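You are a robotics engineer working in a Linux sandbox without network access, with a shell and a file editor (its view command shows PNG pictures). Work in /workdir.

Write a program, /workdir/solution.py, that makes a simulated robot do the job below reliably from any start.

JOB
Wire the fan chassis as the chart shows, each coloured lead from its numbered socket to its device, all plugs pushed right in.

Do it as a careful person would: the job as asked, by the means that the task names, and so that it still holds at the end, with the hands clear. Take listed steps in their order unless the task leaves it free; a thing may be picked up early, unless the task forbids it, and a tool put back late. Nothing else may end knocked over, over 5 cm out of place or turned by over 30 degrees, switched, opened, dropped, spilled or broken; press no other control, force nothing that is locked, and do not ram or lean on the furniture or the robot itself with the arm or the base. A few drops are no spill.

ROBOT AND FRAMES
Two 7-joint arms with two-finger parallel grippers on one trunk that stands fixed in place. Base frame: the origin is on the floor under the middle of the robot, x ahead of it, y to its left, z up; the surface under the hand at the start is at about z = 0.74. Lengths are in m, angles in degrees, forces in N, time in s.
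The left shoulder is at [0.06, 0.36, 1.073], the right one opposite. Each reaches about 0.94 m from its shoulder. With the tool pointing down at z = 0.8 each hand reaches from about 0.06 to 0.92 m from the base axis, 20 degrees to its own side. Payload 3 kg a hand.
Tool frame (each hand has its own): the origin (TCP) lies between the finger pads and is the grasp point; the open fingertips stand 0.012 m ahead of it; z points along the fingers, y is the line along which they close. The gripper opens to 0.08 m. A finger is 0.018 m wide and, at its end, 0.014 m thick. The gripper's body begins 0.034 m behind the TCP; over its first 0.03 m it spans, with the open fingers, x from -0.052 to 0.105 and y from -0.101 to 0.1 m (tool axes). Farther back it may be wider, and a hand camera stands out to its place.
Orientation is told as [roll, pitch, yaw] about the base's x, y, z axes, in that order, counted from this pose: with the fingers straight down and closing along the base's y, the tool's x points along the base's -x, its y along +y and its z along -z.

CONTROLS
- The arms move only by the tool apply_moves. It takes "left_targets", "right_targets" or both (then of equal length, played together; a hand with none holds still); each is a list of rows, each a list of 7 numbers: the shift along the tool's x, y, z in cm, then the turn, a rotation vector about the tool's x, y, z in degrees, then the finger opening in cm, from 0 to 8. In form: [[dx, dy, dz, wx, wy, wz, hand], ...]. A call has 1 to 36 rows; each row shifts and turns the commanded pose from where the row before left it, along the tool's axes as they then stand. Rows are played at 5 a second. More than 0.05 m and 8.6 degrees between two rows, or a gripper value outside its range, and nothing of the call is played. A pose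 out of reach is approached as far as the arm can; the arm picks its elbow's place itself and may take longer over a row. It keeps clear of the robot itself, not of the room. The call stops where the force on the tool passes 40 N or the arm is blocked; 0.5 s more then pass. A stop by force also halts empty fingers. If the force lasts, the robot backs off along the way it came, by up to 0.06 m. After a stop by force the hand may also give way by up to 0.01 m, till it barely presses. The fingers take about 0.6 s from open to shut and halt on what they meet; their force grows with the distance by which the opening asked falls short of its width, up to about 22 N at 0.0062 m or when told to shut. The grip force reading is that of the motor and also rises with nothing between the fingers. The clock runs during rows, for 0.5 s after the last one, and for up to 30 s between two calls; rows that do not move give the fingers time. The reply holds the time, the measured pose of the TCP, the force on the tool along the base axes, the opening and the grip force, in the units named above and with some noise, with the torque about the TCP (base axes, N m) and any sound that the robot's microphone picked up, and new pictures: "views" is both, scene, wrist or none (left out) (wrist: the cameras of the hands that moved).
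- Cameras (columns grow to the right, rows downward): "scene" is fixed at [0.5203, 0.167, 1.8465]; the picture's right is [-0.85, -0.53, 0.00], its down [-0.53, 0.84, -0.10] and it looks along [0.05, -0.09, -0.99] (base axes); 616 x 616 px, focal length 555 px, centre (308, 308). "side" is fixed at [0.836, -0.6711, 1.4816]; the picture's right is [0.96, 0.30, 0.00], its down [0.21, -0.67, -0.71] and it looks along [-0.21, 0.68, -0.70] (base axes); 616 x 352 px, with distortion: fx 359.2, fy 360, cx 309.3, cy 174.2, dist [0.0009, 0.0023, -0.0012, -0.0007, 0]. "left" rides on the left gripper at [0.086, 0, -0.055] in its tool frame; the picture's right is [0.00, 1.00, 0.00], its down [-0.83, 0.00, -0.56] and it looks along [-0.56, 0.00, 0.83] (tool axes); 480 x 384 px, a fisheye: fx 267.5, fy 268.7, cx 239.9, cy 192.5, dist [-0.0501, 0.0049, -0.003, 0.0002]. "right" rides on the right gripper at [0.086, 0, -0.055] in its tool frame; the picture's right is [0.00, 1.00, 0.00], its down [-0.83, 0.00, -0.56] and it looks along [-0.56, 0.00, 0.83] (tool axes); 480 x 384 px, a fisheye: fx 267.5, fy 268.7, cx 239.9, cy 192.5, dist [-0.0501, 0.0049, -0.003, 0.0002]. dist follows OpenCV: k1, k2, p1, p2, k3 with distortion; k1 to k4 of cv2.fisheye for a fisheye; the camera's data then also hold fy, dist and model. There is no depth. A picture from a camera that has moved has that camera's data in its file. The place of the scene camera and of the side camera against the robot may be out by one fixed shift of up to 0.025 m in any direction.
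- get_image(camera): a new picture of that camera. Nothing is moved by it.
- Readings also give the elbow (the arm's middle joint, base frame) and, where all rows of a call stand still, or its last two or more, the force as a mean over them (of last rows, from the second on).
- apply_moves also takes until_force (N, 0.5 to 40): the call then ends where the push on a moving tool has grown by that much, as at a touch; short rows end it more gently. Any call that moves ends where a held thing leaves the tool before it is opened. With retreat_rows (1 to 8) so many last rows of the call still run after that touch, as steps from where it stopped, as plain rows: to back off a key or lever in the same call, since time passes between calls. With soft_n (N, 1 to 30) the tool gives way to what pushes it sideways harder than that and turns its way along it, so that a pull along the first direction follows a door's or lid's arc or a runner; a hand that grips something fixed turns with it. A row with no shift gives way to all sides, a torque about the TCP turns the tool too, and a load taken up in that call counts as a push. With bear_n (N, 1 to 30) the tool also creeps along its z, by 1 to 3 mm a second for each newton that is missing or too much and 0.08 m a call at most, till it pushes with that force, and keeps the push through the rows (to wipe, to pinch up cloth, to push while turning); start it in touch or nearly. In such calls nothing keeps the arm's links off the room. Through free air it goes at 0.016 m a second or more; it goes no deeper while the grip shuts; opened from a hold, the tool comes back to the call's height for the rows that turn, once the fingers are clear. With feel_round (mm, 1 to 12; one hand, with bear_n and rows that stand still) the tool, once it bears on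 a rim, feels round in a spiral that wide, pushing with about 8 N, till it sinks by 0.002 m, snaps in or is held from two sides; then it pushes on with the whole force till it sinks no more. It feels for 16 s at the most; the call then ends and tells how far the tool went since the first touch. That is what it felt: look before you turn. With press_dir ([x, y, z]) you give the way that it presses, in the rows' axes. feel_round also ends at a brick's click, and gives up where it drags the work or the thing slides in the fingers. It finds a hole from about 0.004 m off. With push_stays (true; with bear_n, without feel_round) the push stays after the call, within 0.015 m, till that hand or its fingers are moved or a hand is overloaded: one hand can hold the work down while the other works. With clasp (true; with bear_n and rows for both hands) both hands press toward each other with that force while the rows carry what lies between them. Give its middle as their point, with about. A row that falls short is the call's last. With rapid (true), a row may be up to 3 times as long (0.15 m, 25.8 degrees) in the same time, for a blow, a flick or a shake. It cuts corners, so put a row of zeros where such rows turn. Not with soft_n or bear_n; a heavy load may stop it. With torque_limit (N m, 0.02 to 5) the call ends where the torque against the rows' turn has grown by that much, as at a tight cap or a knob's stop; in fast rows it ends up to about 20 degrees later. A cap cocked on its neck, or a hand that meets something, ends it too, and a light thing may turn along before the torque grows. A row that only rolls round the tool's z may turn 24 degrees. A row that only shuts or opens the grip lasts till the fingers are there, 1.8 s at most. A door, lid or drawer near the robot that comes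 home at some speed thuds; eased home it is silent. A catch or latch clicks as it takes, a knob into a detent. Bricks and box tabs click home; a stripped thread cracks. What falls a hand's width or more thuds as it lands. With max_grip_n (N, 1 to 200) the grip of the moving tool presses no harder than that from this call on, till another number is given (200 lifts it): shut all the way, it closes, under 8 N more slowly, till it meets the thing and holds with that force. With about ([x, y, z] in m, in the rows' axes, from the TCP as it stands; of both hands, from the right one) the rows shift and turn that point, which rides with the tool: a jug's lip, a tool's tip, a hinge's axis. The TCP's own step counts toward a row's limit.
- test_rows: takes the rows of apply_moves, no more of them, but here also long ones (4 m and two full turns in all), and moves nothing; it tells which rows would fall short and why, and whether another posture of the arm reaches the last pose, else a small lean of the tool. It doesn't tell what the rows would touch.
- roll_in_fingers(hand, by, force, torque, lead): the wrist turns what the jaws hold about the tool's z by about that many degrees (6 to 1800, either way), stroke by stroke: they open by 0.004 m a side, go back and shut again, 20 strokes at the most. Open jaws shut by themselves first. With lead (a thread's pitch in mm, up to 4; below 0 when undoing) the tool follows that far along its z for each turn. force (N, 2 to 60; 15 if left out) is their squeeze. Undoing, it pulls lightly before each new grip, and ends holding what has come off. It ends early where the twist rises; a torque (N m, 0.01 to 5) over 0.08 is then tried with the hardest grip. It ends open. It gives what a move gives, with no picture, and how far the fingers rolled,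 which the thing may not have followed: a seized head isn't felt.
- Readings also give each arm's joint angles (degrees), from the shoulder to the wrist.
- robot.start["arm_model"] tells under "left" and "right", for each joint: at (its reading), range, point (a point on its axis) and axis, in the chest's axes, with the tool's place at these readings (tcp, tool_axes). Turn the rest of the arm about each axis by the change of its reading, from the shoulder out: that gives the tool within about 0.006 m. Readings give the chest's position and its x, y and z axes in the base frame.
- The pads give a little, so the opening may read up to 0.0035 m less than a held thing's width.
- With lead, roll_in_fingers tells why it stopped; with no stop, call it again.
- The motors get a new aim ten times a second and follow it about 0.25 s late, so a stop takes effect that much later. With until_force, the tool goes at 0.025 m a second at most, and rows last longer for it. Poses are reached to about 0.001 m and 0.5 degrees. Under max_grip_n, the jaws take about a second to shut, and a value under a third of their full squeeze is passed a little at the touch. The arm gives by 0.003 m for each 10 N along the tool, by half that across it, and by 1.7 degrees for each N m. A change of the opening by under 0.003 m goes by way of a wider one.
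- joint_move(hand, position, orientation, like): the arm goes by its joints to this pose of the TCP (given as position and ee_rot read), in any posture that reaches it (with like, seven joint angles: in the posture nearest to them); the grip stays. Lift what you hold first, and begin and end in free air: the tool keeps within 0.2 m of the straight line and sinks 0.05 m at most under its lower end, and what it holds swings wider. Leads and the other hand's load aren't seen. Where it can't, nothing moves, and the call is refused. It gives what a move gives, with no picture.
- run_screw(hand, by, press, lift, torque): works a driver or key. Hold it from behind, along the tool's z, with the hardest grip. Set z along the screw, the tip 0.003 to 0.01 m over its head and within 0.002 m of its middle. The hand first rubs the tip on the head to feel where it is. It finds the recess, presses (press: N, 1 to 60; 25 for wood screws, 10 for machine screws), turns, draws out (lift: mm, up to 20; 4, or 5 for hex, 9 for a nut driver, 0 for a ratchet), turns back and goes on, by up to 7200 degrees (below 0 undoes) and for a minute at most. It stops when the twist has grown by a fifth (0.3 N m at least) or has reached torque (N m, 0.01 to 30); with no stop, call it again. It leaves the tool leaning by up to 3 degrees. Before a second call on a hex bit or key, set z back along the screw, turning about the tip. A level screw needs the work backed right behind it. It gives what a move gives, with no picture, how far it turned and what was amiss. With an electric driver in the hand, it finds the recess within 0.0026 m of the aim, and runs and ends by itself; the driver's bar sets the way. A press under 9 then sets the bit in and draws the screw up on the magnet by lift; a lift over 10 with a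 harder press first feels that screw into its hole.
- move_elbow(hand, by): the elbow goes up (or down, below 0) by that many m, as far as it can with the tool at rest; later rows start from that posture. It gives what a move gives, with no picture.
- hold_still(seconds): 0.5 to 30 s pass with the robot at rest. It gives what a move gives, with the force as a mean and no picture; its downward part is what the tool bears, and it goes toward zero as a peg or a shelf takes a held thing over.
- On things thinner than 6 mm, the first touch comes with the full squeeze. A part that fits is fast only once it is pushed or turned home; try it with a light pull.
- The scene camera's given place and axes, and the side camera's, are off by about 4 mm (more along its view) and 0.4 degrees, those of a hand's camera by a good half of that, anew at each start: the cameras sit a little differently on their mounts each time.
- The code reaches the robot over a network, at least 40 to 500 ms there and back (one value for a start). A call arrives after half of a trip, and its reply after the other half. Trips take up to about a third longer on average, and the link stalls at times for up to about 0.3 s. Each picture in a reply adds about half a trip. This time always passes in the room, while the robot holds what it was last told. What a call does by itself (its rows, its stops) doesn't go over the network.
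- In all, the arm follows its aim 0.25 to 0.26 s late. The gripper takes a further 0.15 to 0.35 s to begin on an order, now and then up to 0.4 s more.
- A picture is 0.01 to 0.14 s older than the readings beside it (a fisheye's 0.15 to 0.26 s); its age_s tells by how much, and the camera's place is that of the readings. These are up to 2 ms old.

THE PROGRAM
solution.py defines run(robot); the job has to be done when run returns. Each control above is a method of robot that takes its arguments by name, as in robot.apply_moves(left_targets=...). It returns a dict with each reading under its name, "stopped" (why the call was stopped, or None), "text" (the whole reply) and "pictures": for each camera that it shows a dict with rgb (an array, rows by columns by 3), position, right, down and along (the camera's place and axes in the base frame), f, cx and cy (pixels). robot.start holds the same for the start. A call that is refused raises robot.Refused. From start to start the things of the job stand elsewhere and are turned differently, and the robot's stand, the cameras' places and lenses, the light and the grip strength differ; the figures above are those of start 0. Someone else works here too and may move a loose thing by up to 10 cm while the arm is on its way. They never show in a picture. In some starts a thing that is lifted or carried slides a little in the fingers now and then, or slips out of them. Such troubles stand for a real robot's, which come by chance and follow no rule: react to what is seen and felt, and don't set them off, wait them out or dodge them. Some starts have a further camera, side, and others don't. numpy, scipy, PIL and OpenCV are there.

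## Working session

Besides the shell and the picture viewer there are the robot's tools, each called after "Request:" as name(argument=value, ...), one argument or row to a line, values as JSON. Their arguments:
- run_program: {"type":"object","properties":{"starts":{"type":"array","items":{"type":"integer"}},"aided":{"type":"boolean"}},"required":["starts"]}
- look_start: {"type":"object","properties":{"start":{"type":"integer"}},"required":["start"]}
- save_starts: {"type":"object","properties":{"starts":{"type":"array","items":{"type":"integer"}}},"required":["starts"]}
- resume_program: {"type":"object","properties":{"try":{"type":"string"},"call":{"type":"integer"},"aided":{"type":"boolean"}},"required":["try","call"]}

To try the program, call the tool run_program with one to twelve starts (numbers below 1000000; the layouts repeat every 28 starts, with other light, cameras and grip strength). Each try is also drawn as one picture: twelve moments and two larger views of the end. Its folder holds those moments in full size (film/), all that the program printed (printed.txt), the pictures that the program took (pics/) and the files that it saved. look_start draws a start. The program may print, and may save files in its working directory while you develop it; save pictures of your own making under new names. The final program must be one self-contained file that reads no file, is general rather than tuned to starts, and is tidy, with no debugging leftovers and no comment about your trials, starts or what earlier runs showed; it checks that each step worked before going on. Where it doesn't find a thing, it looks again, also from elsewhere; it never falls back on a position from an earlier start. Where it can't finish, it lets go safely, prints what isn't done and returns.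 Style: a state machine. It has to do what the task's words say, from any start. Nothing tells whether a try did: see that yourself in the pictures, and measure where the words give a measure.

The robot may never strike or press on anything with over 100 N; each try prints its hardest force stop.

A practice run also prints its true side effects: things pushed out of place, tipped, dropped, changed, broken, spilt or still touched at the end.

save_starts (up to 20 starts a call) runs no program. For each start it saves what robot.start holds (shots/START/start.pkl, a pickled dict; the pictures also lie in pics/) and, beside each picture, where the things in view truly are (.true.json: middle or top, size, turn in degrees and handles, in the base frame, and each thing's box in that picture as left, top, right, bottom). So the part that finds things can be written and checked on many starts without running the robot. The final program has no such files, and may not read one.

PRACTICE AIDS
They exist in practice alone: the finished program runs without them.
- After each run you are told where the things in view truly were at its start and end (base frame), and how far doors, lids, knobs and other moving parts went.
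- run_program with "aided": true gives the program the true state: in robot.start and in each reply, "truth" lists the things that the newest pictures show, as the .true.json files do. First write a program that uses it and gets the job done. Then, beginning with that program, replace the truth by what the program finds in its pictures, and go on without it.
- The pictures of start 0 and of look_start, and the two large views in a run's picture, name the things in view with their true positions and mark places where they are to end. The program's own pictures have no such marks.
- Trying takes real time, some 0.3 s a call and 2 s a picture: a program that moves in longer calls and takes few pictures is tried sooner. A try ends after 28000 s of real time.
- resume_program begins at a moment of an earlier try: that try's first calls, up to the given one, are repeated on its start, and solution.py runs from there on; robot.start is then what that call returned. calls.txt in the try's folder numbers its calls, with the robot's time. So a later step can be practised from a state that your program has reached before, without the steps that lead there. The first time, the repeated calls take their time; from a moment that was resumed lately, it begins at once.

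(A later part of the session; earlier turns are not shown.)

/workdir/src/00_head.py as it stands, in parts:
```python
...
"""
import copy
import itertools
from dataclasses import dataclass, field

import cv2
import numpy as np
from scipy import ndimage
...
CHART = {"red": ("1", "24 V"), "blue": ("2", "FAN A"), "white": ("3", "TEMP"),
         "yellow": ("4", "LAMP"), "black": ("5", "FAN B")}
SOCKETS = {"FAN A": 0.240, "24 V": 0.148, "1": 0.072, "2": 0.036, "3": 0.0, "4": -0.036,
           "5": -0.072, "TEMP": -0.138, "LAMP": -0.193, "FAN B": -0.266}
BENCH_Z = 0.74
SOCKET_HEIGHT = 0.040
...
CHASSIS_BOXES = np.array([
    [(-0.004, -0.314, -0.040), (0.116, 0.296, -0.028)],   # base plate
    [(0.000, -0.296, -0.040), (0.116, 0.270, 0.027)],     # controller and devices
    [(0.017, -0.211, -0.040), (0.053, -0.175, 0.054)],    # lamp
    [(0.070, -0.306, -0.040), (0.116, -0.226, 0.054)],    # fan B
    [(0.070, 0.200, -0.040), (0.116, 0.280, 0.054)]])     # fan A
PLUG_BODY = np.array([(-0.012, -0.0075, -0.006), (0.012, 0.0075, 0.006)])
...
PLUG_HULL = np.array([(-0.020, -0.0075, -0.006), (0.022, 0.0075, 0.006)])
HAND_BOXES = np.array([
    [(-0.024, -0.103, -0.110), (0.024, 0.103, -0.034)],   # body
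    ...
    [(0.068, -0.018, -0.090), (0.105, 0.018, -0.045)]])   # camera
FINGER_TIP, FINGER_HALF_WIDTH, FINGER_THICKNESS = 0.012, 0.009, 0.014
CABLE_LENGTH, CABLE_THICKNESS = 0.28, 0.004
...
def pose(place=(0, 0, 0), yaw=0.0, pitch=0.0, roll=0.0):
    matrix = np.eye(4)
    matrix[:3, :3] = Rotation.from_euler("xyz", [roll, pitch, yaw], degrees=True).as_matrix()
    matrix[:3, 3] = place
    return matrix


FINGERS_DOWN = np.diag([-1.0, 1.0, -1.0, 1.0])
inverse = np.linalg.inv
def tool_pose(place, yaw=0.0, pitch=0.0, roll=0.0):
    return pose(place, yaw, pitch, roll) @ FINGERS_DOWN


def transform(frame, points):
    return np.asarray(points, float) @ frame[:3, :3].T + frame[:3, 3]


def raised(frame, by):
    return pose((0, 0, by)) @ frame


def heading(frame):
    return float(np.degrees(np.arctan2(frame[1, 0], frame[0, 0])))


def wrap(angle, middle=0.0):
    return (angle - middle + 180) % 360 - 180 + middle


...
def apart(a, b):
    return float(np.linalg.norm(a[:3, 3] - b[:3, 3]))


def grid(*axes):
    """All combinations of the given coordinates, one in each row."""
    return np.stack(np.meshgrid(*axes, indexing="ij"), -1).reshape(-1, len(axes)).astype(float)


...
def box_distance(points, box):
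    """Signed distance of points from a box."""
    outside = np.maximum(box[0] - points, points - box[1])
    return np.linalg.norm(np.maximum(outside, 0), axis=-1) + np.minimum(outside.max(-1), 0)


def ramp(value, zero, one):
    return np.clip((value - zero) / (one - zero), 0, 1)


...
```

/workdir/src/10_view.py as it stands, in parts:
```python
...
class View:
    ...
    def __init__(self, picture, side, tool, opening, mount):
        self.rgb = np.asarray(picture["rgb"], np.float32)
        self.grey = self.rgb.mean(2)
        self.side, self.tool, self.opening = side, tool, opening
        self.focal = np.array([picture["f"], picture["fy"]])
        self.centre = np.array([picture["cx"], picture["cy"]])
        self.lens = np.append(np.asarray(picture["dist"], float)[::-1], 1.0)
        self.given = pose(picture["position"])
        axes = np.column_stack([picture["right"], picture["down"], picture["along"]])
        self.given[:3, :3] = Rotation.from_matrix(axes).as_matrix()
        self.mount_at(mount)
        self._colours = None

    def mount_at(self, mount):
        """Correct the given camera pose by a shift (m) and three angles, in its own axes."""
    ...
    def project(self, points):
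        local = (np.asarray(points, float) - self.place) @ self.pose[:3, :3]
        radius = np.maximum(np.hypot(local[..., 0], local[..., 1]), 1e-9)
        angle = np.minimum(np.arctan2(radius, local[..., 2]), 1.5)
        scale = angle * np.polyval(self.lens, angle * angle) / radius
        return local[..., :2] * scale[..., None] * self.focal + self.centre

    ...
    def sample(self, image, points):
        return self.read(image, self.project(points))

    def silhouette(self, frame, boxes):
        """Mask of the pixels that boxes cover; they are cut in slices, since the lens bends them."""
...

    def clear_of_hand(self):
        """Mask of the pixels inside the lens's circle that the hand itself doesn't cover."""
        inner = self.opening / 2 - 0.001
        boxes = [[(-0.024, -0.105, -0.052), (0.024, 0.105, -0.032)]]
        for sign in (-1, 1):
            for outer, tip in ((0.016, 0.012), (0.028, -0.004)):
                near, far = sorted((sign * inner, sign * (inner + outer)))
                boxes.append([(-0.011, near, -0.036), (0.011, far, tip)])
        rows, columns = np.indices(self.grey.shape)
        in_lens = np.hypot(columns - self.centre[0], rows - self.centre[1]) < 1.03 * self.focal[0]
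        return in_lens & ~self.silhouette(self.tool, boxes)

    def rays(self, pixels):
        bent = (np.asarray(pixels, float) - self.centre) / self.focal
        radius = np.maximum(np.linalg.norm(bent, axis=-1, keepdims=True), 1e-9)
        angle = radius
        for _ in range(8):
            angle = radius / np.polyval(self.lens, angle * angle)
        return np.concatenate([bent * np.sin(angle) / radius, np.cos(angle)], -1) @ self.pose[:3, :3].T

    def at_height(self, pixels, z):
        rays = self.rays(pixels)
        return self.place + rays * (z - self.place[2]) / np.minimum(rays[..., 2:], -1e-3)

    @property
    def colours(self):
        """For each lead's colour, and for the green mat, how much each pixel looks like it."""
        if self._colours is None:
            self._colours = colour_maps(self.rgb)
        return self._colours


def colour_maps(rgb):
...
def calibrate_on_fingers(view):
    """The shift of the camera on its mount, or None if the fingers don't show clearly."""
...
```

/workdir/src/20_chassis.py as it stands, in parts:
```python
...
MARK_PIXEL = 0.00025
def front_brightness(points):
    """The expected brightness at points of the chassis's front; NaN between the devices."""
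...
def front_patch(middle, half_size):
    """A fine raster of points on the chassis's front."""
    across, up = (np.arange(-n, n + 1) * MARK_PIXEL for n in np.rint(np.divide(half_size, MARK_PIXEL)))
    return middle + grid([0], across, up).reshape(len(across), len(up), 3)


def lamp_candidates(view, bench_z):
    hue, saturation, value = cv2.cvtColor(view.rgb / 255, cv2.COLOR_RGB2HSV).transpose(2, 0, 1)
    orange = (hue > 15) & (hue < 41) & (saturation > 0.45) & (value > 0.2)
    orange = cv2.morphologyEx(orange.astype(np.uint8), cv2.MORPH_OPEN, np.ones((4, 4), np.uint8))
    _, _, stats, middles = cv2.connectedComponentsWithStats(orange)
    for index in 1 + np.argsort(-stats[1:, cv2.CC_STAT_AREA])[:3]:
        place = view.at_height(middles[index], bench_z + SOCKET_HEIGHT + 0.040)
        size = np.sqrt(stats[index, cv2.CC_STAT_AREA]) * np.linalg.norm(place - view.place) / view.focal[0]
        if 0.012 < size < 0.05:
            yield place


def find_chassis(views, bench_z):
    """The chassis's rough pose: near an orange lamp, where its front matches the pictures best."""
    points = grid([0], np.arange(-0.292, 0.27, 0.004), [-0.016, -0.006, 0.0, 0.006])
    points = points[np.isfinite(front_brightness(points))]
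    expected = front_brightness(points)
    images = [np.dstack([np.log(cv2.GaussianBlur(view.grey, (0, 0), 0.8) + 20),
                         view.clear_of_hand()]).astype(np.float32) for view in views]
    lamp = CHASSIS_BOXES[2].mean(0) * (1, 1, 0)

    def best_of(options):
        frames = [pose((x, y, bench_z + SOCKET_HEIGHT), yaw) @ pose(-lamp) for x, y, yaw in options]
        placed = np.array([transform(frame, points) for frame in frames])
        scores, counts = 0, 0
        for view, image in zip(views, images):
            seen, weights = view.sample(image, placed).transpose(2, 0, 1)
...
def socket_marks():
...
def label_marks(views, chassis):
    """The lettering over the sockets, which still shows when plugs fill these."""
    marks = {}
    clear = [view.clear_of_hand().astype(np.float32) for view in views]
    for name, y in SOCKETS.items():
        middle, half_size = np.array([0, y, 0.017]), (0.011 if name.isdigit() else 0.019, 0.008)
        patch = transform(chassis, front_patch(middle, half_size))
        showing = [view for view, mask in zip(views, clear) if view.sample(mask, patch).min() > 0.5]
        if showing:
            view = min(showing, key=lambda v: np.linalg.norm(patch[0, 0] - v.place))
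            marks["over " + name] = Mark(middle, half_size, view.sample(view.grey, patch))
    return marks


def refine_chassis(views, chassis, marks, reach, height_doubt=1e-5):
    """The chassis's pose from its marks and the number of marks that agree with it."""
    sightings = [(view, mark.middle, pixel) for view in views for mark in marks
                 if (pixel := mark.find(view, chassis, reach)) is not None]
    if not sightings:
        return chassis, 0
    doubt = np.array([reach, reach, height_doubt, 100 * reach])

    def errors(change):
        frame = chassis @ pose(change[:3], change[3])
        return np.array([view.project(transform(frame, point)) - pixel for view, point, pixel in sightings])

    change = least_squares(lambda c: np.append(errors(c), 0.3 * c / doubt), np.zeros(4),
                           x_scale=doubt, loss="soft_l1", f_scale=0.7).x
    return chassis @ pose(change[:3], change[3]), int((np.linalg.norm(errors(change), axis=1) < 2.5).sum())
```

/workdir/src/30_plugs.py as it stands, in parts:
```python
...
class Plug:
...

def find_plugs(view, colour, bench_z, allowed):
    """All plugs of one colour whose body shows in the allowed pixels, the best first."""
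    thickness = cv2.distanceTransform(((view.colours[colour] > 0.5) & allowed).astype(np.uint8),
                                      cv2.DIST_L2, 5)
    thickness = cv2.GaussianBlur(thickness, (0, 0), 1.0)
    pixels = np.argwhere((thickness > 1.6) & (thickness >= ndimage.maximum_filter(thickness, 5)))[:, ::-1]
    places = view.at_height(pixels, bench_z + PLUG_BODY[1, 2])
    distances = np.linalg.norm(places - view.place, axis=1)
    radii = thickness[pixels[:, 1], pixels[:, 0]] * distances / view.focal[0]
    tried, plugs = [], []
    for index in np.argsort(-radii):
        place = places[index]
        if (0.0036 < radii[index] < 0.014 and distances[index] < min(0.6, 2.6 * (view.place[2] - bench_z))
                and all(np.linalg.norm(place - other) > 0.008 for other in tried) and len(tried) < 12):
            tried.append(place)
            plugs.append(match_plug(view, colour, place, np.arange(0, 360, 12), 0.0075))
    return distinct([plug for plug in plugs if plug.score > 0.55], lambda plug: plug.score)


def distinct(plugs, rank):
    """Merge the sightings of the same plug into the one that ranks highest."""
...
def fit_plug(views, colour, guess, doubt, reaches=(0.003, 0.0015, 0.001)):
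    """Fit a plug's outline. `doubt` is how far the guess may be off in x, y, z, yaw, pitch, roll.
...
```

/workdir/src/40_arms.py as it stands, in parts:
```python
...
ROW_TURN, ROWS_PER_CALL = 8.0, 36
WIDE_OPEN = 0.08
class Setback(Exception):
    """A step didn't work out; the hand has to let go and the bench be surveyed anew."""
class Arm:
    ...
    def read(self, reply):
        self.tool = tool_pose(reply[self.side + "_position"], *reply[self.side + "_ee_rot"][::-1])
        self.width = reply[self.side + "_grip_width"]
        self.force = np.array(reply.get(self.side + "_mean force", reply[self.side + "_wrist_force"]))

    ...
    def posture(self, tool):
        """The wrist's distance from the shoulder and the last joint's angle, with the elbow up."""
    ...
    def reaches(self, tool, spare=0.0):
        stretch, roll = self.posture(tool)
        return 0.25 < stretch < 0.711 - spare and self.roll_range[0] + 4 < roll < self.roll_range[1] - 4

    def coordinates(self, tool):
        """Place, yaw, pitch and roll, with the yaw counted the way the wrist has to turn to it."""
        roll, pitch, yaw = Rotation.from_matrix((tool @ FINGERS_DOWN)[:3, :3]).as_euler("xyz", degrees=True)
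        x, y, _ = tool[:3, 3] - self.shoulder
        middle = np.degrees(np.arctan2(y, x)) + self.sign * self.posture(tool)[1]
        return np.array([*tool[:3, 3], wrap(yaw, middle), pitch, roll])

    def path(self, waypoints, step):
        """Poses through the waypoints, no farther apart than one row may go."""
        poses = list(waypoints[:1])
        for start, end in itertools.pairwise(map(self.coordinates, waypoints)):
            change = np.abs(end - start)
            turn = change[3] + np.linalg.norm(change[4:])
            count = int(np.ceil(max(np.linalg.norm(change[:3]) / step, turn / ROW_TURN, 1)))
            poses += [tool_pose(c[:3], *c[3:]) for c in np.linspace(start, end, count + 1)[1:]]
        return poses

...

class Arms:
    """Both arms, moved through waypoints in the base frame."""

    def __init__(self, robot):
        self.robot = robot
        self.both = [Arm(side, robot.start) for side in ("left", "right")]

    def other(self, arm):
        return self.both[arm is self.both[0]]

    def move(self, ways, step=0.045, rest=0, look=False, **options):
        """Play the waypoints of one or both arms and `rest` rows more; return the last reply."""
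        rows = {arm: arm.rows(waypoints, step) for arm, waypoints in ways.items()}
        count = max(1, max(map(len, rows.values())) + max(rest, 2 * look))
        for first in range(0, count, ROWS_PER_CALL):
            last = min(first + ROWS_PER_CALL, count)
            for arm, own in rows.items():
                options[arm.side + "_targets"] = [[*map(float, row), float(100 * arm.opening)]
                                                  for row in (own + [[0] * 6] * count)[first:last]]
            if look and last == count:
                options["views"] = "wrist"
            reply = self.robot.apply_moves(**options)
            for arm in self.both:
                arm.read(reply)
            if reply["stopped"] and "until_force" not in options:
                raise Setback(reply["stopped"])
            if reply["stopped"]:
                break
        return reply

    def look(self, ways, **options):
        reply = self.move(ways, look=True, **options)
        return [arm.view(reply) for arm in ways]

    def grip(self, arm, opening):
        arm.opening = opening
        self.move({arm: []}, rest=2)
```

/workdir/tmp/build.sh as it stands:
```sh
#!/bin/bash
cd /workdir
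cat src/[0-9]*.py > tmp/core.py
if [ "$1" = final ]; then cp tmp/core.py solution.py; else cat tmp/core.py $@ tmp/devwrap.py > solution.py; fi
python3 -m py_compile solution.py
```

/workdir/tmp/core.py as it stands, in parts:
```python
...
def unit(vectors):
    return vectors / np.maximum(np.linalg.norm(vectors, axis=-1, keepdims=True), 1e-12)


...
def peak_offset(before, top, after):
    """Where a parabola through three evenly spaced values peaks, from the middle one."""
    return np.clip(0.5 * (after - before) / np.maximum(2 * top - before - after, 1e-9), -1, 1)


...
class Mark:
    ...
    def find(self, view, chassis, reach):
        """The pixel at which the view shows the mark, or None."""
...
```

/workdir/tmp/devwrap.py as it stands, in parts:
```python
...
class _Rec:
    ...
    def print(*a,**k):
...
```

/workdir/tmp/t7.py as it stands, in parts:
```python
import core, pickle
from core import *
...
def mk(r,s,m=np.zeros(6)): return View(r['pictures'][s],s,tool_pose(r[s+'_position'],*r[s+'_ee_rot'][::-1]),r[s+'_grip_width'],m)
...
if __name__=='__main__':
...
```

```bash
cd /workdir && python3 - <<'E'
import re
p='src/00_head.py'; s=open(p).read()
a=s.index('HAND_BOXES = '); b=s.index('FINGER_TIP,')
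s=s[:a]+s[b:]
s=s.replace('import copy\nimport itertools\nfrom dataclasses import dataclass, field\n','import itertools\nfrom dataclasses import dataclass, field\nfrom enum import Enum, auto\nfrom functools import cached_property\n')
open(p,'w').write(s)
p='src/10_view.py'; s=open(p).read()
s=s.replace('''        self._colours = None

''','\n').replace('''    @property
    def colours(self):
        """For each lead's colour, and for the green mat, how much each pixel looks like it."""
        if self._colours is None:
            self._colours = colour_maps(self.rgb)
        return self._colours
''','''    @cached_property
    def colours(self):
        """For each lead's colour, and for the green mat, how much each pixel looks like it."""
        return colour_maps(self.rgb)
''').replace('    def clear_of_hand(self):','    @cached_property\n    def clear_of_hand(self):')
open(p,'w').write(s)
p='src/20_chassis.py'; s=open(p).read()
s=s.replace('clear_of_hand()','clear_of_hand').replace(', bench_z)',')').replace('bench_z','BENCH_Z').replace('(0.011 if name.isdigit() else 0.019, 0.008)','(0.012, 0.007)')
open(p,'w').write(s)
p='src/30_plugs.py'; s=open(p).read()
s=s.replace('colour, bench_z, allowed','colour, allowed').replace('bench_z','BENCH_Z')
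open(p,'w').write(s)
p='src/40_arms.py'; s=open(p).read()
a=s.index('    def path(self'); b=s.index('class Arms:')
s=s[:a]+'''    def rows(self, waypoints, step, at_least=1):
        """Shifts and turns through the waypoints, none longer than a step."""
        points = np.array([self.coordinates(tool) for tool in (self.tool, *waypoints)])
        legs = np.abs(np.diff(points, axis=0))
        turns = legs[:, 3] + np.linalg.norm(legs[:, 4:], axis=1)
        counts = 1 + np.maximum(np.linalg.norm(legs[:, :3], axis=1) / step, turns / ROW_TURN).astype(int)
        counts = np.maximum(counts, counts * at_least // max(counts.sum(), 1))
        poses = [self.tool] + [tool_pose(point[:3], *point[3:])
                               for start, end, count in zip(points, points[1:], counts)
                               for point in np.linspace(start, end, count + 1)[1:]]
        changes = [inverse(before) @ after for before, after in zip(poses, poses[1:])]
        return [[*(100 * change[:3, 3]), *Rotation.from_matrix(change[:3, :3]).as_rotvec(degrees=True)]
                for change in changes]


'''+s[b:]
s=s.replace('''        rows = {arm: arm.rows(waypoints, step) for arm, waypoints in ways.items()}
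        count = max(1, max(map(len, rows.values())) + max(rest, 2 * look))
''','''        longest = max(len(arm.rows(waypoints, step)) for arm, waypoints in ways.items())
        rows = {arm: arm.rows(waypoints, step, longest) for arm, waypoints in ways.items()}
        count = longest + max(rest, 2 * look)
''').replace('''            for arm in self.both:
                arm.read(reply)
''','''            for arm in self.both:
                arm.read(reply)
            self.snaps += sum(line.startswith("heard") and "snap" in line for line in reply["text"].splitlines())
''').replace('''for side in ("left", "right")]
''','''for side in ("left", "right")]
        self.snaps = 0
''')
open(p,'w').write(s)
E
cat > src/50_bench.py <<'E'
# ---------------------------------------------------------------- what lies on the bench

SEATED = -PLUG_BODY[1, 0]   # a plug's x in the chassis frame when it is right in
HAND_POINTS = np.vstack([
    grid((-0.016, 0, 0.016), np.linspace(-0.096, 0.096, 33), [-0.035]),   # body, lower side
    grid((-0.026, 0.026), np.linspace(-0.104, 0.104, 21), [-0.046]),      # body, flanks
    grid((-0.052, -0.040), (-0.018, 0, 0.018), [-0.044]),                 # block on its front
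    grid((0.072, 0.086, 0.100), (-0.018, 0, 0.018), [-0.050])])           # camera


def finger_points(opening):
    levels = ((FINGER_TIP, FINGER_THICKNESS), (0.004, 0.015), (-0.006, 0.021), (-0.020, 0.027))
    return np.vstack([grid(np.linspace(-FINGER_HALF_WIDTH, FINGER_HALF_WIDTH, 3),
                           sign * (opening / 2 + np.linspace(0, thickness, 3)), [z])
                      for sign in (-1, 1) for z, thickness in levels])


class Bench:
    """What the pictures have shown of the chassis and the plugs."""

    def __init__(self):
        self.chassis = None
        self.marks = socket_marks()
        self.views = []
        self.loose = []
        self.inserted = {}

    def local(self, frame):
        return inverse(self.chassis) @ frame

    def in_socket(self, name, out=0.0):
        """The pose of a plug that is `out` short of being right in."""
        return self.chassis @ pose((SEATED - out, SOCKETS[name], 0))

    def lying(self, distance, y, yaw):
        """The pose of a plug on the bench, at a distance from the chassis's front."""
        return self.chassis @ pose((-distance, y, PLUG_BODY[1, 2] - SOCKET_HEIGHT), yaw)

    def track_chassis(self, views, needed):
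        """Follow a small shift of the chassis; tell whether enough of its marks were found."""
        frame, count = refine_chassis(views, self.chassis, self.marks.values(), 0.007)
        if count >= needed:
            self.chassis = frame
        return count >= needed

    def locate_chassis(self, views):
        if self.chassis is not None and self.track_chassis(views, 6):
            return True
        rough = find_chassis(views)
        if rough is None:
            return False
        self.chassis = rough
        return self.track_chassis(views, 4)

    def survey(self, views):
        """Find the chassis and the plugs anew; tell whether the chassis was found."""
        if not self.locate_chassis(views):
            return False
        self.marks = label_marks(views, self.chassis) | self.marks
        self.views = views
        sightings = []
        for view in views:
            allowed = view.clear_of_hand & ~view.silhouette(self.chassis, CHASSIS_BOXES)
            sightings += [plug for colour in CHART if self.free_sockets(colour)
                          for plug in find_plugs(view, colour, allowed) if self.local(plug.pose)[0, 3] < 0.12]
        plugs = distinct(sightings, lambda plug: plug.score - apart(plug.pose, plug.views[0].pose))
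        for plug in plugs:
            plug.pose, share = fit_plug(plug.views, plug.colour, plug.pose, (0.003, 0.003, 0.0005, 8, 2, 2))
            plug.score += share
        plugs.sort(key=lambda plug: -plug.score)
        self.loose = [plug for colour in CHART for plug in
                      [plug for plug in plugs if plug.colour == colour][:len(self.free_sockets(colour))]]
        return True

    def free_sockets(self, colour):
        return [name for name in CHART[colour] if name not in self.inserted]

    def clearance(self, tool, opening, target=None):
        """How far the hand stays from the chassis, the bench and all plugs but the target."""
        body = transform(tool, HAND_POINTS)
        points = np.vstack([body, transform(tool, finger_points(opening))])
        local = transform(inverse(self.chassis), points)
        gaps = [body[:, 2].min() - BENCH_Z - 2 * CABLE_THICKNESS]
        gaps += [box_distance(local, box).min() for box in CHASSIS_BOXES]
        gaps += [box_distance(transform(inverse(plug.pose), points), PLUG_HULL).min()
                 for plug in (*self.loose, *self.inserted.values())
                 if plug is not target and apart(plug.pose, tool) < 0.14]
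        return min(gaps)

    def clutter(self, points, colours):
        """How much of the given colours the nearest view of these points shows there."""
        for view in sorted(self.views, key=lambda view: np.linalg.norm(view.place - points[0])):
            if view.sample(view.clear_of_hand.view(np.uint8), points[None]).all():
                return sum(view.sample(view.colours[colour], points[None]).mean() for colour in colours)
        return 0.3


E
cat > src/60_plan.py <<'E'
# ---------------------------------------------------------------- planning

LANE = 0.125       # distance from the chassis's front at which leads are drawn along it
STAND_OFF = 0.030  # how far out a plug is held for the last look at its socket
MARGIN = 0.002


def level(frame):
    return pose(frame[:3, 3], heading(frame))


@dataclass(frozen=True)
class Grasp:
    """A way to take a plug by its sides, with the ends of the fingers."""
    pitch: float   # leaning back over the cable, which adds reach
    roll: float    # leaning sideways, which lifts one end of the hand over the chassis
    skew: float    # turned against the plug, which the closing fingers then swing round
    back: float    # behind the middle of the plug's body
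    play: float    # room between the plug and each open finger

    @property
    def cost(self):
        return (0.02 * abs(self.pitch - 6) + 0.08 * abs(self.roll) + 0.02 * abs(wrap(2 * self.skew) / 2)
                + 100 * abs(self.back - 0.002) + 200 * (0.0045 - self.play))

    @property
    def opening(self):
        skew = np.radians(self.skew)
        return 2 * (PLUG_BODY[1, 1] / abs(np.cos(skew)) + FINGER_HALF_WIDTH * abs(np.tan(skew)) + self.play)

    @cached_property
    def on_plug(self):
        """The tool in the plug's frame. Upright fingers stay above any cable beside the plug."""
        tool = pose((-self.back, 0, 0), self.skew, 0, self.roll) @ tool_pose((0, 0, 0), 0, -self.pitch)
        tool = tool @ pose((0, 0, -FINGER_TIP))
        lowest = PLUG_BODY[0, 2] + (0 if self.roll else CABLE_THICKNESS - 0.0001 * self.pitch)
        return raised(tool, lowest - transform(tool, finger_points(self.opening))[:, 2].min())

    @cached_property
    def holding(self):
        """The tool in the plug's frame, once the plug has settled between the fingers."""
        return Grasp(self.pitch, 0, 180 * round(self.skew / 180), self.back, self.play).on_plug


GRASPS = sorted((Grasp(*values) for values in itertools.product(
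    (0, 6, 14, 22), (0, -8, 8, -12, 12, -15, 15), (0, -15, 15, -30, 30, 180, 155, 205),
    (0.002, 0.006), (0.0045, 0.0025))), key=lambda grasp: grasp.cost)
PLAIN_GRASPS = [Grasp(pitch, 0, 0, 0.002, 0.0045) for pitch in (6, 14, 22)]


@dataclass
class Errand:
    """A plug, the socket it belongs in, and how it is to be taken."""
    plug: Plug
    socket: str
    arm: Arm = None
    grasp: Grasp = None
    cost: float = np.inf

    @property
    def partner(self):
        return next(name for name in CHART[self.plug.colour] if name != self.socket)

    @property
    def side(self):
        """1 for the left one of the lead's two sockets, -1 for the right one."""
        return 1 if SOCKETS[self.socket] > SOCKETS[self.partner] else -1

    @property
    def tool(self):
        return level(self.plug.pose) @ self.grasp.on_plug


class Planner:
    def __init__(self, bench, arms):
        self.bench, self.arms = bench, arms
        self.failures = []

    def swing(self, errand, plug):
        """By how much a plug is turned from its socket, counted the way that leaves no loop in the cable."""
        return wrap(heading(self.bench.local(plug)), 120 * errand.side)

    def turns_freely(self, errand, arm, plug, goal, holding):
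        """Whether the wrist can take a held plug to a goal the way round that its cable needs."""
        wrist = arm.coordinates(goal @ holding)[3] - arm.coordinates(plug @ holding)[3]
        return abs(wrist - self.swing(errand, goal) + self.swing(errand, plug)) < 90

    def can_insert(self, errand, arm, plug, holding, spare=0.0):
        """Whether an arm that holds the plug this way can bring it from where it is right into its socket."""
        seated, before = (self.bench.in_socket(errand.socket, out) for out in (0, STAND_OFF))
        return (holding[0, 0] < 0 and arm.reaches(seated @ holding, spare) and arm.reaches(before @ holding)
                and self.turns_freely(errand, arm, plug, seated, holding)
                and self.bench.clearance(seated @ holding, 0.020, errand.plug) > 0.001)

    def choose_grasp(self, errand, arms):
        """Give the errand its cheapest arm and grasp; its cost stays infinite if there is none."""
        plug, errand.cost = level(errand.plug.pose), np.inf
        failed = [grasp for place, grasp in self.failures if apart(place, plug) < 0.015]
        for grasp in GRASPS:
            cost = grasp.cost + sum(1.5 + (grasp.skew == old.skew) + (grasp.back == old.back) for old in failed)
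            if cost >= errand.cost:
                continue
            tool = plug @ grasp.on_plug
            if self.bench.clearance(tool, grasp.opening, errand.plug) < MARGIN:
                continue
            under_fingers = transform(tool, finger_points(grasp.opening))
            under_fingers = under_fingers[finger_points(0)[:, 2] == FINGER_TIP]
            under_fingers[:, 2] = BENCH_Z + CABLE_THICKNESS
            cost += (8 if grasp.roll else 3) * self.bench.clutter(under_fingers, set(CHART) - {errand.plug.colour})
            for arm in arms:
                if cost < errand.cost and arm.reaches(tool, 0.003):
                    direct = self.can_insert(errand, arm, tool @ inverse(grasp.holding), grasp.holding, 0.006)
                    total = cost + 3 * (not direct) + 0.5 * arm.posture(tool)[0]
                    if total < errand.cost:
                        errand.arm, errand.grasp, errand.cost = arm, grasp, total

    def errand_for(self, plug):
        """A plug that points to the left goes into the left socket, so that the cable doesn't cross itself."""
        pointing = self.bench.local(plug.pose)[1, 0]
        return Errand(plug, max(self.bench.free_sockets(plug.colour), key=lambda name: SOCKETS[name] * pointing))

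    def drawbacks(self, errand):
        """Leads are best finished once begun, pulled rather than pushed, and not laid over loose plugs."""
        if errand.partner in self.bench.inserted:
            return -6.0
        backward = errand.side * (self.bench.local(errand.plug.pose)[1, 3] - SOCKETS[errand.socket])
        low, high = sorted(SOCKETS[name] for name in CHART[errand.plug.colour])
        places = [self.bench.local(plug.pose)[:2, 3] for plug in self.bench.loose
                  if plug.colour != errand.plug.colour]
        covered = sum(ramp(-x, 0.17, 0.09) for x, y in places if low - 0.03 < y < high + 0.03)
        return 25 * max(backward - 0.05, 0) + 1.5 * covered

    def next_errand(self):
        best, best_cost = None, np.inf
        for errand in sorted(map(self.errand_for, self.bench.loose), key=self.drawbacks):
            if self.drawbacks(errand) < best_cost:
                self.choose_grasp(errand, self.arms.both)
                cost = self.drawbacks(errand) + errand.cost
                if cost < best_cost:
                    best, best_cost = errand, cost
        return best

    def resting_place(self, errand, plug, holding):
        """Where to lay a held plug so that one of the arms can take it from there into its socket."""
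        arm, bench, best, best_cost = errand.arm, self.bench, None, np.inf
        around = grid(np.linspace(-0.03, 0.03, 13), np.linspace(-0.024, 0.024, 13), [-0.003])
        for distance, y in grid((0.12, 0.135, 0.15, 0.165), np.arange(-0.45, 0.46, 0.025)):
            spot = bench.lying(distance, y, 85 * errand.side)
            tethered = errand.partner in bench.inserted
            if (tethered and apart(spot, bench.in_socket(errand.partner)) > CABLE_LENGTH
                    or not arm.reaches(spot @ holding, 0.005)
                    or not self.turns_freely(errand, arm, plug, spot, holding)
                    or bench.clearance(spot @ holding, 0.026, errand.plug) < 0.006):
                continue
            short_of_socket = errand.side * (SOCKETS[errand.socket] - y)
            cost = (apart(spot, plug) + 2 * abs(short_of_socket - 0.08)
                    + 6 * bench.clutter(transform(spot, around), set(CHART) - {errand.plug.colour}))
            if cost < best_cost:
                cost += sum(2 * (not self.leads_on(errand, spot @ pose(yaw=spring))) for spring in (-15, 15))
            if cost < best_cost:
                best, best_cost = spot, cost
        return best

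    def leads_on(self, errand, plug):
        return any(arm.reaches(plug @ grasp.on_plug, 0.02) and self.can_insert(errand, arm, plug, grasp.holding, 0.006)
                   for arm in self.arms.both for grasp in PLAIN_GRASPS)

    def route(self, errand, plug, goal):
        """Poses of a carried plug, from above where it lay to above the goal."""
        bench, route = self.bench, []
        (x, y), goal_y = bench.local(plug)[:2, 3], bench.local(goal)[1, 3]
        swing = self.swing(errand, plug)
        if -x < 0.06:
            route.append(bench.lying(0.09, y, swing))
        if errand.partner in bench.inserted:
            if abs(swing) > 165:
                route.append(bench.lying(0.2, SOCKETS[errand.partner] + 0.12 * errand.side, 125 * errand.side))
        elif errand.side * (goal_y - y) > 0.09 and bench.local(goal)[0, 3] > -0.1:
            route.append(bench.lying(LANE, goal_y - 0.06 * errand.side, 80 * errand.side))
        return [raised(frame, plug[2, 3] - frame[2, 3]) for frame in (*route, goal)]


E
cat > src/70_machine.py <<'E'
# ---------------------------------------------------------------- the state machine

HOVER = 0.06
SQUEEZE, EMPTY_BELOW = 0.007, 0.009
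SQUARE_WIDTH = (0.0132, 0.0156)   # the opening's reading with a plug flat between the pads
RELEASE_OPENING = 0.023
PUSH_FORCES = (13, 19, 25)
MAX_ROUNDS = 45
# Where the hands go to survey the bench: distance from the chassis's front, to the side, height.
VIEWPOINTS = ((0.20, 0.24, 0.24), (0.24, 0.38, 0.26), (0.16, 0.16, 0.20), (0.29, 0.26, 0.30))


class State(Enum):
    SURVEY = auto()
    CHOOSE = auto()
    APPROACH = auto()
    TAKE = auto()
    CARRY = auto()
    PUSH = auto()
    LAY_DOWN = auto()
    LET_GO = auto()
    FINISH = auto()
    DONE = auto()


class Wiring:
    def __init__(self, robot):
        self.robot = robot
        self.arms = Arms(robot)
        self.bench = Bench()
        self.planner = Planner(self.bench, self.arms)
        self.errand = None
        self.holding = None
        self.rounds = self.fruitless_looks = 0

    def run(self):
        views = [arm.view(self.robot.start) for arm in self.arms.both]
        for arm, view in zip(self.arms.both, views):
            arm.mount = calibrate_on_fingers(view)
        self.bench.locate_chassis(views)
        state = State.SURVEY
        while state is not State.DONE:
            try:
                state = getattr(self, state.name.lower())()
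            except (Setback, self.robot.Refused) as trouble:
                print(f"{state.name}: {trouble}")
                state = State.LET_GO

    @property
    def arm(self):
        return self.errand.arm

    @property
    def held(self):
        """The pose of the plug in the fingers."""
        return self.arm.tool @ inverse(self.holding)

    def survey(self):
        distance, aside, height = VIEWPOINTS[self.fruitless_looks % len(VIEWPOINTS)]
        ways = {}
        for arm in self.arms.both:
            arm.opening = WIDE_OPEN
            ways[arm] = [self.bench.chassis @ tool_pose((-distance, arm.sign * aside, height - SOCKET_HEIGHT))]
        self.bench.survey(self.arms.look(ways))
        return State.CHOOSE

    def choose(self):
        self.rounds += 1
        if len(self.bench.inserted) == len(SOCKETS) or self.rounds > MAX_ROUNDS:
            return State.FINISH
        self.errand = self.planner.next_errand()
        if self.errand is None:
            self.fruitless_looks += 1
            return State.SURVEY if self.fruitless_looks < len(VIEWPOINTS) else State.FINISH
        self.fruitless_looks = 0
        return State.APPROACH

    def approach(self):
        arm, plug, idle = self.arm, self.errand.plug, self.arms.other(self.arm)
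        self.planner.failures.append((plug.pose, self.errand.grasp))
        arm.opening = 0.05
        self.arms.move({arm: [raised(self.errand.tool, 0.11)], idle: [tool_pose((0.45, 0.55 * idle.sign, 1.0))]})
        view, = self.arms.look({arm: [raised(self.errand.tool, HOVER)]})
        near = [found for found in find_plugs(view, plug.colour, view.clear_of_hand)
                if apart(found.pose, plug.pose) < 0.025]
        if not near:
            raise Setback(f"the {plug.colour} plug isn't where it was seen")
        frame, share = fit_plug([view], plug.colour, near[0].pose, (0.003, 0.003, 0.0015, 8, 4, 4))
        plug.pose = frame
        self.bench.views.append(view)
        self.planner.failures.pop()
        self.planner.choose_grasp(self.errand, [arm])
        self.planner.failures.append((plug.pose, self.errand.grasp))
        if self.errand.cost == np.inf:
            raise Setback(f"the {plug.colour} plug can't be taken as it lies")
        return State.TAKE

    def take(self):
        arm, grasp, tool = self.arm, self.errand.grasp, self.errand.tool
        arm.opening = grasp.opening
        self.arms.move({arm: [raised(tool, 0.016)]}, step=0.02, rest=2)
        self.arms.move({arm: [raised(tool, -0.003 if grasp.roll else 0)]}, step=0.003, until_force=4)
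        if arm.tool[2, 3] - tool[2, 3] > 0.0035:
            raise Setback("the fingers came down on something")
        arm.opening = SQUEEZE
        self.arms.move({arm: [raised(arm.tool, -0.0015 if grasp.roll else 0)]}, rest=4)
        if arm.width < EMPTY_BELOW:
            raise Setback("the fingers closed on nothing")
        self.holding = grasp.holding
        view, = self.arms.look({arm: [raised(arm.tool, HOVER)]}, step=0.02)
        self.gauge_hold(view)
        square = SQUARE_WIDTH[0] < arm.width < SQUARE_WIDTH[1]
        if square and self.planner.can_insert(self.errand, arm, self.held, self.holding):
            return State.CARRY
        return State.LAY_DOWN

    def gauge_hold(self, view):
        frame, share = fit_plug([view], self.errand.plug.colour, self.held, (0.003, 0.0002, 0.002, 0.5, 4, 0.5))
        self.holding = inverse(frame) @ self.arm.tool

    def carry(self):
        arm, errand = self.arm, self.errand
        before = self.bench.in_socket(errand.socket, STAND_OFF)
        route = [*self.planner.route(errand, self.held, before), before]
        view, = self.arms.look({arm: [frame @ self.holding for frame in route]}, step=0.025)
        if arm.width < EMPTY_BELOW:
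            raise Setback("the plug slipped out of the fingers")
        if not self.bench.track_chassis([view], 1):
            raise Setback("the chassis isn't where it was seen")
        self.gauge_hold(view)
        return State.PUSH

    def push(self):
        arm, socket = self.arm, self.errand.socket
        snaps = self.arms.snaps
        self.arms.move({arm: [self.bench.in_socket(socket, 0.014) @ self.holding]}, step=0.008, rest=1)
        for force in PUSH_FORCES:
            self.arms.move({arm: [self.bench.in_socket(socket, -0.006) @ self.holding]}, step=0.0012,
                           until_force=force)
            out = SEATED - self.bench.local(self.held)[0, 3]
            if out > 0.007:
                self.arms.move({arm: [self.bench.in_socket(socket, STAND_OFF) @ self.holding]}, step=0.008)
                self.arms.move({arm: [raised(arm.tool, 0.03)]}, step=0.008)
                return State.LAY_DOWN
            if self.arms.snaps > snaps:
                break
        self.bench.inserted[socket] = Plug(self.errand.plug.colour, self.bench.in_socket(socket), 1.0)
        self.holding = None
        return State.LET_GO

    def lay_down(self):
        arm = self.arm
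        spot = self.planner.resting_place(self.errand, self.held, self.holding)
        if spot is None:
            raise Setback("there is no place to lay the plug")
        route = [*self.planner.route(self.errand, self.held, spot), raised(spot, 0.012)]
        self.arms.move({arm: [frame @ self.holding for frame in route]}, step=0.025)
        self.arms.move({arm: [spot @ self.holding]}, step=0.003, until_force=3)
        return State.LET_GO

    def let_go(self):
        arm = self.arm
        if arm.opening < RELEASE_OPENING:
            self.arms.grip(arm, RELEASE_OPENING)
        self.arms.move({arm: [raised(arm.tool, max(BENCH_Z + 0.12 - arm.tool[2, 3], 0.01))]}, step=0.025)
        return State.SURVEY

    def finish(self):
        for colour, names in CHART.items():
            for name in self.bench.free_sockets(colour):
                print(f"Not done: the {colour} lead isn't in socket {name}.")
        return State.DONE


def run(robot):
    Wiring(robot).run()
E
cat > tmp/trace.py <<'E'

# ---- development trace ----
import time as _time
def _truth():
    for n,k,r in reversed(_REC.log):
        if r.get('pictures'): return r.get('truth') or []
    return []
def _vs_truth(colour,frame):
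    T=[t for t in _truth() if t['name']==colour+' plug']
    if not T: return ''
    t=min(T,key=lambda t:np.linalg.norm(t['centre']-frame[:3,3]))
    e=inverse(pose(t['centre'],t.get('yaw',0)+90)@pose((-0.001,0,0)))@frame
    return 'err %s %.0f tilt %s'%((1000*e[:3,3]).round(1),heading(e),t.get('tilt'))
def _eul(f): return Rotation.from_matrix(f[:3,:3]).as_euler('xyz',degrees=True).round(1)
def _loc(s,f):
    l=s.bench.local(f); return '%.0f,%.0f,%.0f'%(-100*l[0,3],100*l[1,3],heading(l))
def _wrapstate(name):
    f=getattr(Wiring,name)
    def g(s):
        t=_time.process_time(); n0=len(_REC.log)
        try: return f(s)
        finally:
            e=s.errand; m=''
            try:
                if name=='survey': m='%s %.2f '%(s.bench.chassis[:2,3],heading(s.bench.chassis))+' '.join('%s:%s(%.1f)'%(p.colour[:3],_loc(s,p.pose),p.score) for p in s.bench.loose)+' in '+' '.join('%s:%.1f'%(k,1000*(SEATED-s.bench.local(p.pose)[0,3])) for k,p in s.bench.inserted.items())
                elif name in('choose','approach') and e: m='%s %s->%s %s %s cost %.1f z %.1f %s %s'%(e.plug.colour,_loc(s,e.plug.pose),e.socket,e.arm and e.arm.side,e.grasp and tuple(getattr(e.grasp,k) for k in('pitch','roll','skew','back','play')),e.cost,1000*(e.plug.pose[2,3]-0.746),_eul(e.plug.pose)[:2],_vs_truth(e.plug.colour,e.plug.pose))
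                elif s.holding is not None and name!='let_go':
                    m='w %.1f hold %s %s F %s '%(1000*s.arm.width,(1000*s.holding[:3,3]).round(1),_eul(s.holding@FINGERS_DOWN),(s.arm.force@s.bench.chassis[:3,:3]).round(0))
                    m+='at %s'%(1000*(inverse(s.bench.in_socket(e.socket))@s.held)[:3,3]).round(1) if name=='push' else _loc(s,s.held)+' '+_vs_truth(e.plug.colour,s.held)
            except Exception as x: m+=' ?'+repr(x)
            snd=[l[7:] for n,k,r in _REC.log[n0:] for l in r.get('text','').split('\n') if l.startswith('heard')]+['REACH' for n,k,r in _REC.log[n0:] if 'out of reach' in r.get('text','')]
            clock=[r['clock'] for n,k,r in _REC.log if 'clock' in r][-1]
            if m or snd: print('%.0fs(%.1f)'%(clock,_time.process_time()-t),name,m,*snd)
    setattr(Wiring,name,g)
for _s in State:
    if _s.name!='DONE': _wrapstate(_s.name.lower())
E
sed -i 's/^        self.holding = None\n        return State.LET_GO//' src/70_machine.py; python3 - <<'E'
p='/workdir/src/70_machine.py'; s=open(p).read()
s=s.replace("        self.holding = None\n        return State.LET_GO","        return State.LET_GO").replace("MAX_ROUNDS = 45","MAX_ROUNDS = 16")
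open(p,'w').write(s)
E
tmp/build.sh tmp/trace.py
cat > tmp/t10.py <<'E'
from t7 import *
import time
class Rb: pass
for i,r in enumerate(R):
    rb=Rb(); rb.start=r; w=Wiring(rb); vs=[a.view(r) for a in w.arms.both]
    for v in vs: calibrate_on_fingers(v)
    t=time.time(); w.bench.survey(vs); t1=time.time(); e=w.planner.next_errand(); t2=time.time()
    l=w.bench.local(e.plug.pose); sp=w.planner.resting_place(e,raised(e.plug.pose,0.06),e.grasp.holding); t3=time.time()
    print(i,'%.1f %.1f %.1f'%(t1-t,t2-t1,t3-t2),e.plug.colour,(100*l[:2,3]).round(),e.socket,e.arm.side,list(e.grasp.__dict__.values())[:5],'%.1f %.1f'%(e.cost,w.planner.drawbacks(e)),sp is not None and (100*w.bench.local(sp)[:2,3]).round())
E
python3 tmp/t10.py
```

```text
0 0.8 0.1 0.1 blue [-16.  -3.] FAN A left [6, 0, -15, 0.002, 0.0045] 0.6 0.2 [-12.  35.]
1 0.7 0.0 0.2 white [-13.  -7.] 3 right [6, 0, 0, 0.002, 0.0045] 0.3 0.1 [-14.  -7.]
2 0.6 0.4 0.2 red [-15.  10.] 1 left [6, 0, 0, 0.002, 0.0045] 0.7 0.0 [-12.  15.]
3 0.6 0.0 0.2 red [-24.  10.] 1 left [6, 0, 0, 0.002, 0.0045] 0.4 1.5 [-17.  15.]Traceback (most recent call last):
  File "/workdir/tmp/t10.py", line 8, in <module>
    l=w.bench.local(e.plug.pose); sp=w.planner.resting_place(e,raised(e.plug.pose,0.06),e.grasp.holding); t3=time.time()
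                    ^^^^^^
AttributeError: 'NoneType' object has no attribute 'plug'
```

```bash
cd /workdir && cat > tmp/t11.py <<'E'
from t7 import *
for i,r in enumerate(R):
    vs=[mk(r,s) for s in ('left','right')]
    for v in vs: calibrate_on_fingers(v)
    c=find_chassis(vs); print(i,[sum(m.find(v,c,0.007) is not None for m in socket_marks().values()) for v in vs],[transform(inverse(c),v.place).round(2).tolist() for v in vs])
E
python3 tmp/t11.py | head -14
```

```text
0 [3, 2] [[-0.29, 0.22, 0.34], [-0.25, -0.26, 0.34]]
1 [2, 9] [[-0.26, 0.3, 0.36], [-0.3, -0.11, 0.34]]
2 [2, 2] [[-0.27, 0.27, 0.37], [-0.22, -0.26, 0.32]]
3 [7, 1] [[-0.35, 0.23, 0.35], [-0.2, -0.29, 0.38]]
4 [3, 0] [[-0.3, 0.29, 0.36], [-0.13, -0.19, 0.31]]
5 [6, 0] [[-0.43, 0.18, 0.32], [-0.13, -0.3, 0.29]]
6 [3, 5] [[-0.3, 0.27, 0.31], [-0.36, -0.12, 0.38]]
7 [1, 4] [[-0.22, 0.34, 0.36], [-0.37, -0.09, 0.38]]
8 [2, 4] [[-0.25, 0.31, 0.28], [-0.37, -0.1, 0.34]]
9 [3, 4] [[-0.48, 0.2, 0.37], [-0.42, -0.22, 0.29]]
10 [5, 3] [[-0.41, 0.28, 0.3], [-0.23, -0.25, 0.35]]
11 [2, 6] [[-0.21, 0.29, 0.29], [-0.35, -0.12, 0.38]]
12 [6, 4] [[-0.39, 0.18, 0.39], [-0.33, -0.22, 0.32]]
13 [9, 2] [[-0.35, 0.14, 0.3], [-0.23, -0.25, 0.31]]
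```

```bash
cd /workdir && python3 - <<'E'
p='src/20_chassis.py'; s=open(p).read()
a=s.index('@dataclass\nclass Mark'); b=s.index('def refine_chassis')
s=s[:a]+'''def picture_blur(view, patch):
    """The picture's blur along the two axes of a raster, in steps of that raster."""
    pixels = view.project(patch[(0, 1, 0), (0, 0, 1)])
    return 0.7 / np.linalg.norm(pixels[1:] - pixels[0], axis=1)


@dataclass
class Mark:
    """A patch of the chassis's front that is easy to find again."""
    middle: np.ndarray
    half_size: tuple
    template: np.ndarray
    blur: np.ndarray

    def find(self, view, chassis, reach):
        """The pixel at which the view shows the mark, or None."""
        middle = transform(chassis, self.middle)
        if unit(middle - view.place) @ chassis[:3, 0] < 0.4 or not view.shows([middle]):
            return None
        patch = transform(chassis, front_patch(self.middle, np.add(self.half_size, reach)))
        match = cv2.matchTemplate(ndimage.gaussian_filter(view.sample(view.grey, patch), self.blur),
                                  ndimage.gaussian_filter(self.template, picture_blur(view, patch)),
                                  cv2.TM_CCOEFF_NORMED)
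        i, j = np.unravel_index(np.argmax(match), match.shape)
        if match[i, j] < 0.88 or not (0 < i < match.shape[0] - 1 and 0 < j < match.shape[1] - 1):
            return None
        shift = np.array([0, i + peak_offset(*match[i - 1:i + 2, j]) - match.shape[0] // 2,
                          j + peak_offset(*match[i, j - 1:j + 2]) - match.shape[1] // 2])
        return view.project(transform(chassis, self.middle + shift * MARK_PIXEL))


def socket_marks():
    middles, half_size = {name: np.array([0, y, 0.0]) for name, y in SOCKETS.items()}, (0.014, 0.009)
    return {name: Mark(middle, half_size, front_brightness(front_patch(middle, half_size)), np.ones(2))
            for name, middle in middles.items()}


def label_marks(views, chassis):
    """The lettering over the sockets, which still shows when plugs fill these."""
    marks = {}
    for name, y in SOCKETS.items():
        middle, half_size = np.array([0, y, 0.017]), (0.012, 0.007)
        patch = transform(chassis, front_patch(middle, half_size))
        showing = [view for view in views if view.shows(patch)]
        if showing:
            view = min(showing, key=lambda view: picture_blur(view, patch).prod())
            marks["over " + name] = Mark(middle, half_size, view.sample(view.grey, patch), picture_blur(view, patch))
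    return marks


'''+s[b:]
open(p,'w').write(s)
p='src/10_view.py'; s=open(p).read()
s=s.replace('''    def rays(self''','''    def shows(self, points):
        return bool(self.sample(self.clear_of_hand.view(np.uint8), np.reshape(points, (1, -1, 3))).all())

    def rays(self''')
open(p,'w').write(s)
p='src/50_bench.py'; s=open(p).read()
s=s.replace("view.sample(view.clear_of_hand.view(np.uint8), points[None]).all()","view.shows(points)")
open(p,'w').write(s)
E
tmp/build.sh tmp/trace.py; python3 tmp/t11.py | cut -c1-12 | tr '\n' ' '; python3 tmp/t10.py
```

```text
0 [9, 8] [[- 1 [4, 9] [[- 2 [7, 6] [[- 3 [9, 2] [[- 4 [4, 0] [[- 5 [6, 1] [[- 6 [9, 8] [[- 7 [2, 6] [[- 8 [6, 9] [[- 9 [6, 4] [[- 10 [6, 5] [[ 11 [2, 8] [[ 12 [7, 4] [[ 13 [9, 4] [[ 14 [9, 9] [[ 15 [8, 9] [[ 16 [3, 6] [[ 17 [9, 6] [[ 18 [3, 9] [[ 19 [9, 8] [[ 20 [5, 9] [[ 21 [6, 9] [[ 22 [7, 6] [[ 23 [8, 4] [[ 24 [8, 2] [[ 25 [8, 7] [[ 26 [9, 0] [[ 27 [6, 5] [[ 0 0.9 0.1 0.1 blue [-16.  -3.] FAN A left [6, 0, -15, 0.002, 0.0045] 0.6 0.2 [-12.  43.]
1 1.0 0.0 0.3 white [-13.  -7.] 3 right [6, 0, 0, 0.002, 0.0045] 0.3 0.1 [-14.  -7.]
2 0.8 0.7 0.3 red [-15.  10.] 1 left [6, 0, 0, 0.002, 0.0045] 0.7 0.0 [-12.  15.]
3 0.9 0.1 0.3 red [-24.  10.] 1 left [6, 0, 0, 0.002, 0.0045] 0.4 1.5 [-17.  15.]
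4 0.9 1.5 0.0 black [-14.  14.] FAN B right [6, 0, 30, 0.002, 0.0045] 1.1 1.5 False
5 0.9 0.4 0.2 yellow [-12.  -2.] LAMP left [6, 0, 0, 0.002, 0.0045] 0.3 1.5 [-12. -10.]
6 1.0 1.9 0.0 black [-17.   6.] FAN B right [6, 0, 30, 0.002, 0.0045] 0.9 0.0 False
7 0.9 1.7 0.3 white [-20. -14.] 3 right [6, 0, 0, 0.002, 0.0045] 0.3 2.4 [-17.  -7.]
8 0.9 1.0 0.2 red [-14.  16.] 1 left [6, 0, 0, 0.002, 0.0045] 0.4 1.3 [-16.  20.]
9 0.8 3.8 0.1 white [-27. -18.] 3 left [0, 8, -30, 0.002, 0.0045] 1.6 0.2 False
10 0.9 1.8 0.2 white [-14.  -5.] 3 left [0, 0, 0, 0.002, 0.0025] 0.8 1.3 [-14.  18.]
11 0.9 0.2 0.1 blue [ -9. -12.] FAN A left [6, 0, -30, 0.002, 0.0045] 1.0 0.5 [-14.  35.]
12 0.9 1.8 0.2 white [-22. -15.] 3 right [22, 0, 0, 0.002, 0.0045] 0.6 0.0 [-12.  -7.]
13 0.8 0.1 0.2 white [-11.  -6.] 3 right [6, 0, 0, 0.002, 0.0045] 0.3 1.5 [-13.  -7.]
14 0.9 0.7 0.2 red [-12.   3.] 1 left [6, 0, 0, 0.002, 0.0045] 0.6 1.5 [-17.  15.]
15 0.8 0.1 0.3 red [-21.   5.] 1 left [6, 0, 0, 0.002, 0.0045] 0.4 0.0 [-15.  15.]
16 0.9 0.0 0.2 white [-14.  -4.] 3 right [6, 0, 0, 0.002, 0.0045] 0.3 0.0 [-16.  -7.]
17 0.9 0.1 0.2 black [-14.  -2.] FAN B left [22, 0, 0, 0.002, 0.0045] 0.6 1.0 [-14. -17.]
18 0.7 0.2 0.2 red [-25.  14.] 1 left [6, 0, 0, 0.002, 0.0045] 0.3 1.2 [-16.  15.]
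19 0.9 2.1 0.0 black [-13.  11.] FAN B right [6, 0, 30, 0.002, 0.0045] 0.9 1.9 False
20 0.6 0.5 0.2 white [-25.   4.] 3 right [6, 0, 0, 0.002, 0.0045] 0.2 1.5 [-17.  -7.]
21 0.8 0.0 0.3 red [-13.   9.] 1 left [6, 0, 0, 0.002, 0.0045] 0.4 0.0 [-17.  15.]
22 0.9 0.1 0.2 red [-19.  11.] 1 left [6, 0, 0, 0.002, 0.0045] 0.5 0.7 [-15.  15.]
23 0.8 0.0 0.3 red [-10.  16.] 1 left [22, 0, 0, 0.002, 0.0045] 0.7 0.0 [-12.  13.]
24 0.8 1.0 0.1 blue [-17.  -8.] FAN A left [0, 0, -15, 0.002, 0.0045] 0.7 1.7 [-12.  35.]
25 0.6 0.5 0.0 black [-9.  8.] FAN B right [22, 0, 30, 0.002, 0.0045] 1.4 0.0 False
26 0.6 0.1 0.2 red [-16.   8.] 1 left [6, 0, 15, 0.002, 0.0045] 0.5 0.0 [-15.  18.]
27 0.6 0.2 0.2 black [-12.   8.] FAN B left [14, 0, 0, 0.002, 0.0045] 0.4 0.0 [-16. -17.]
```

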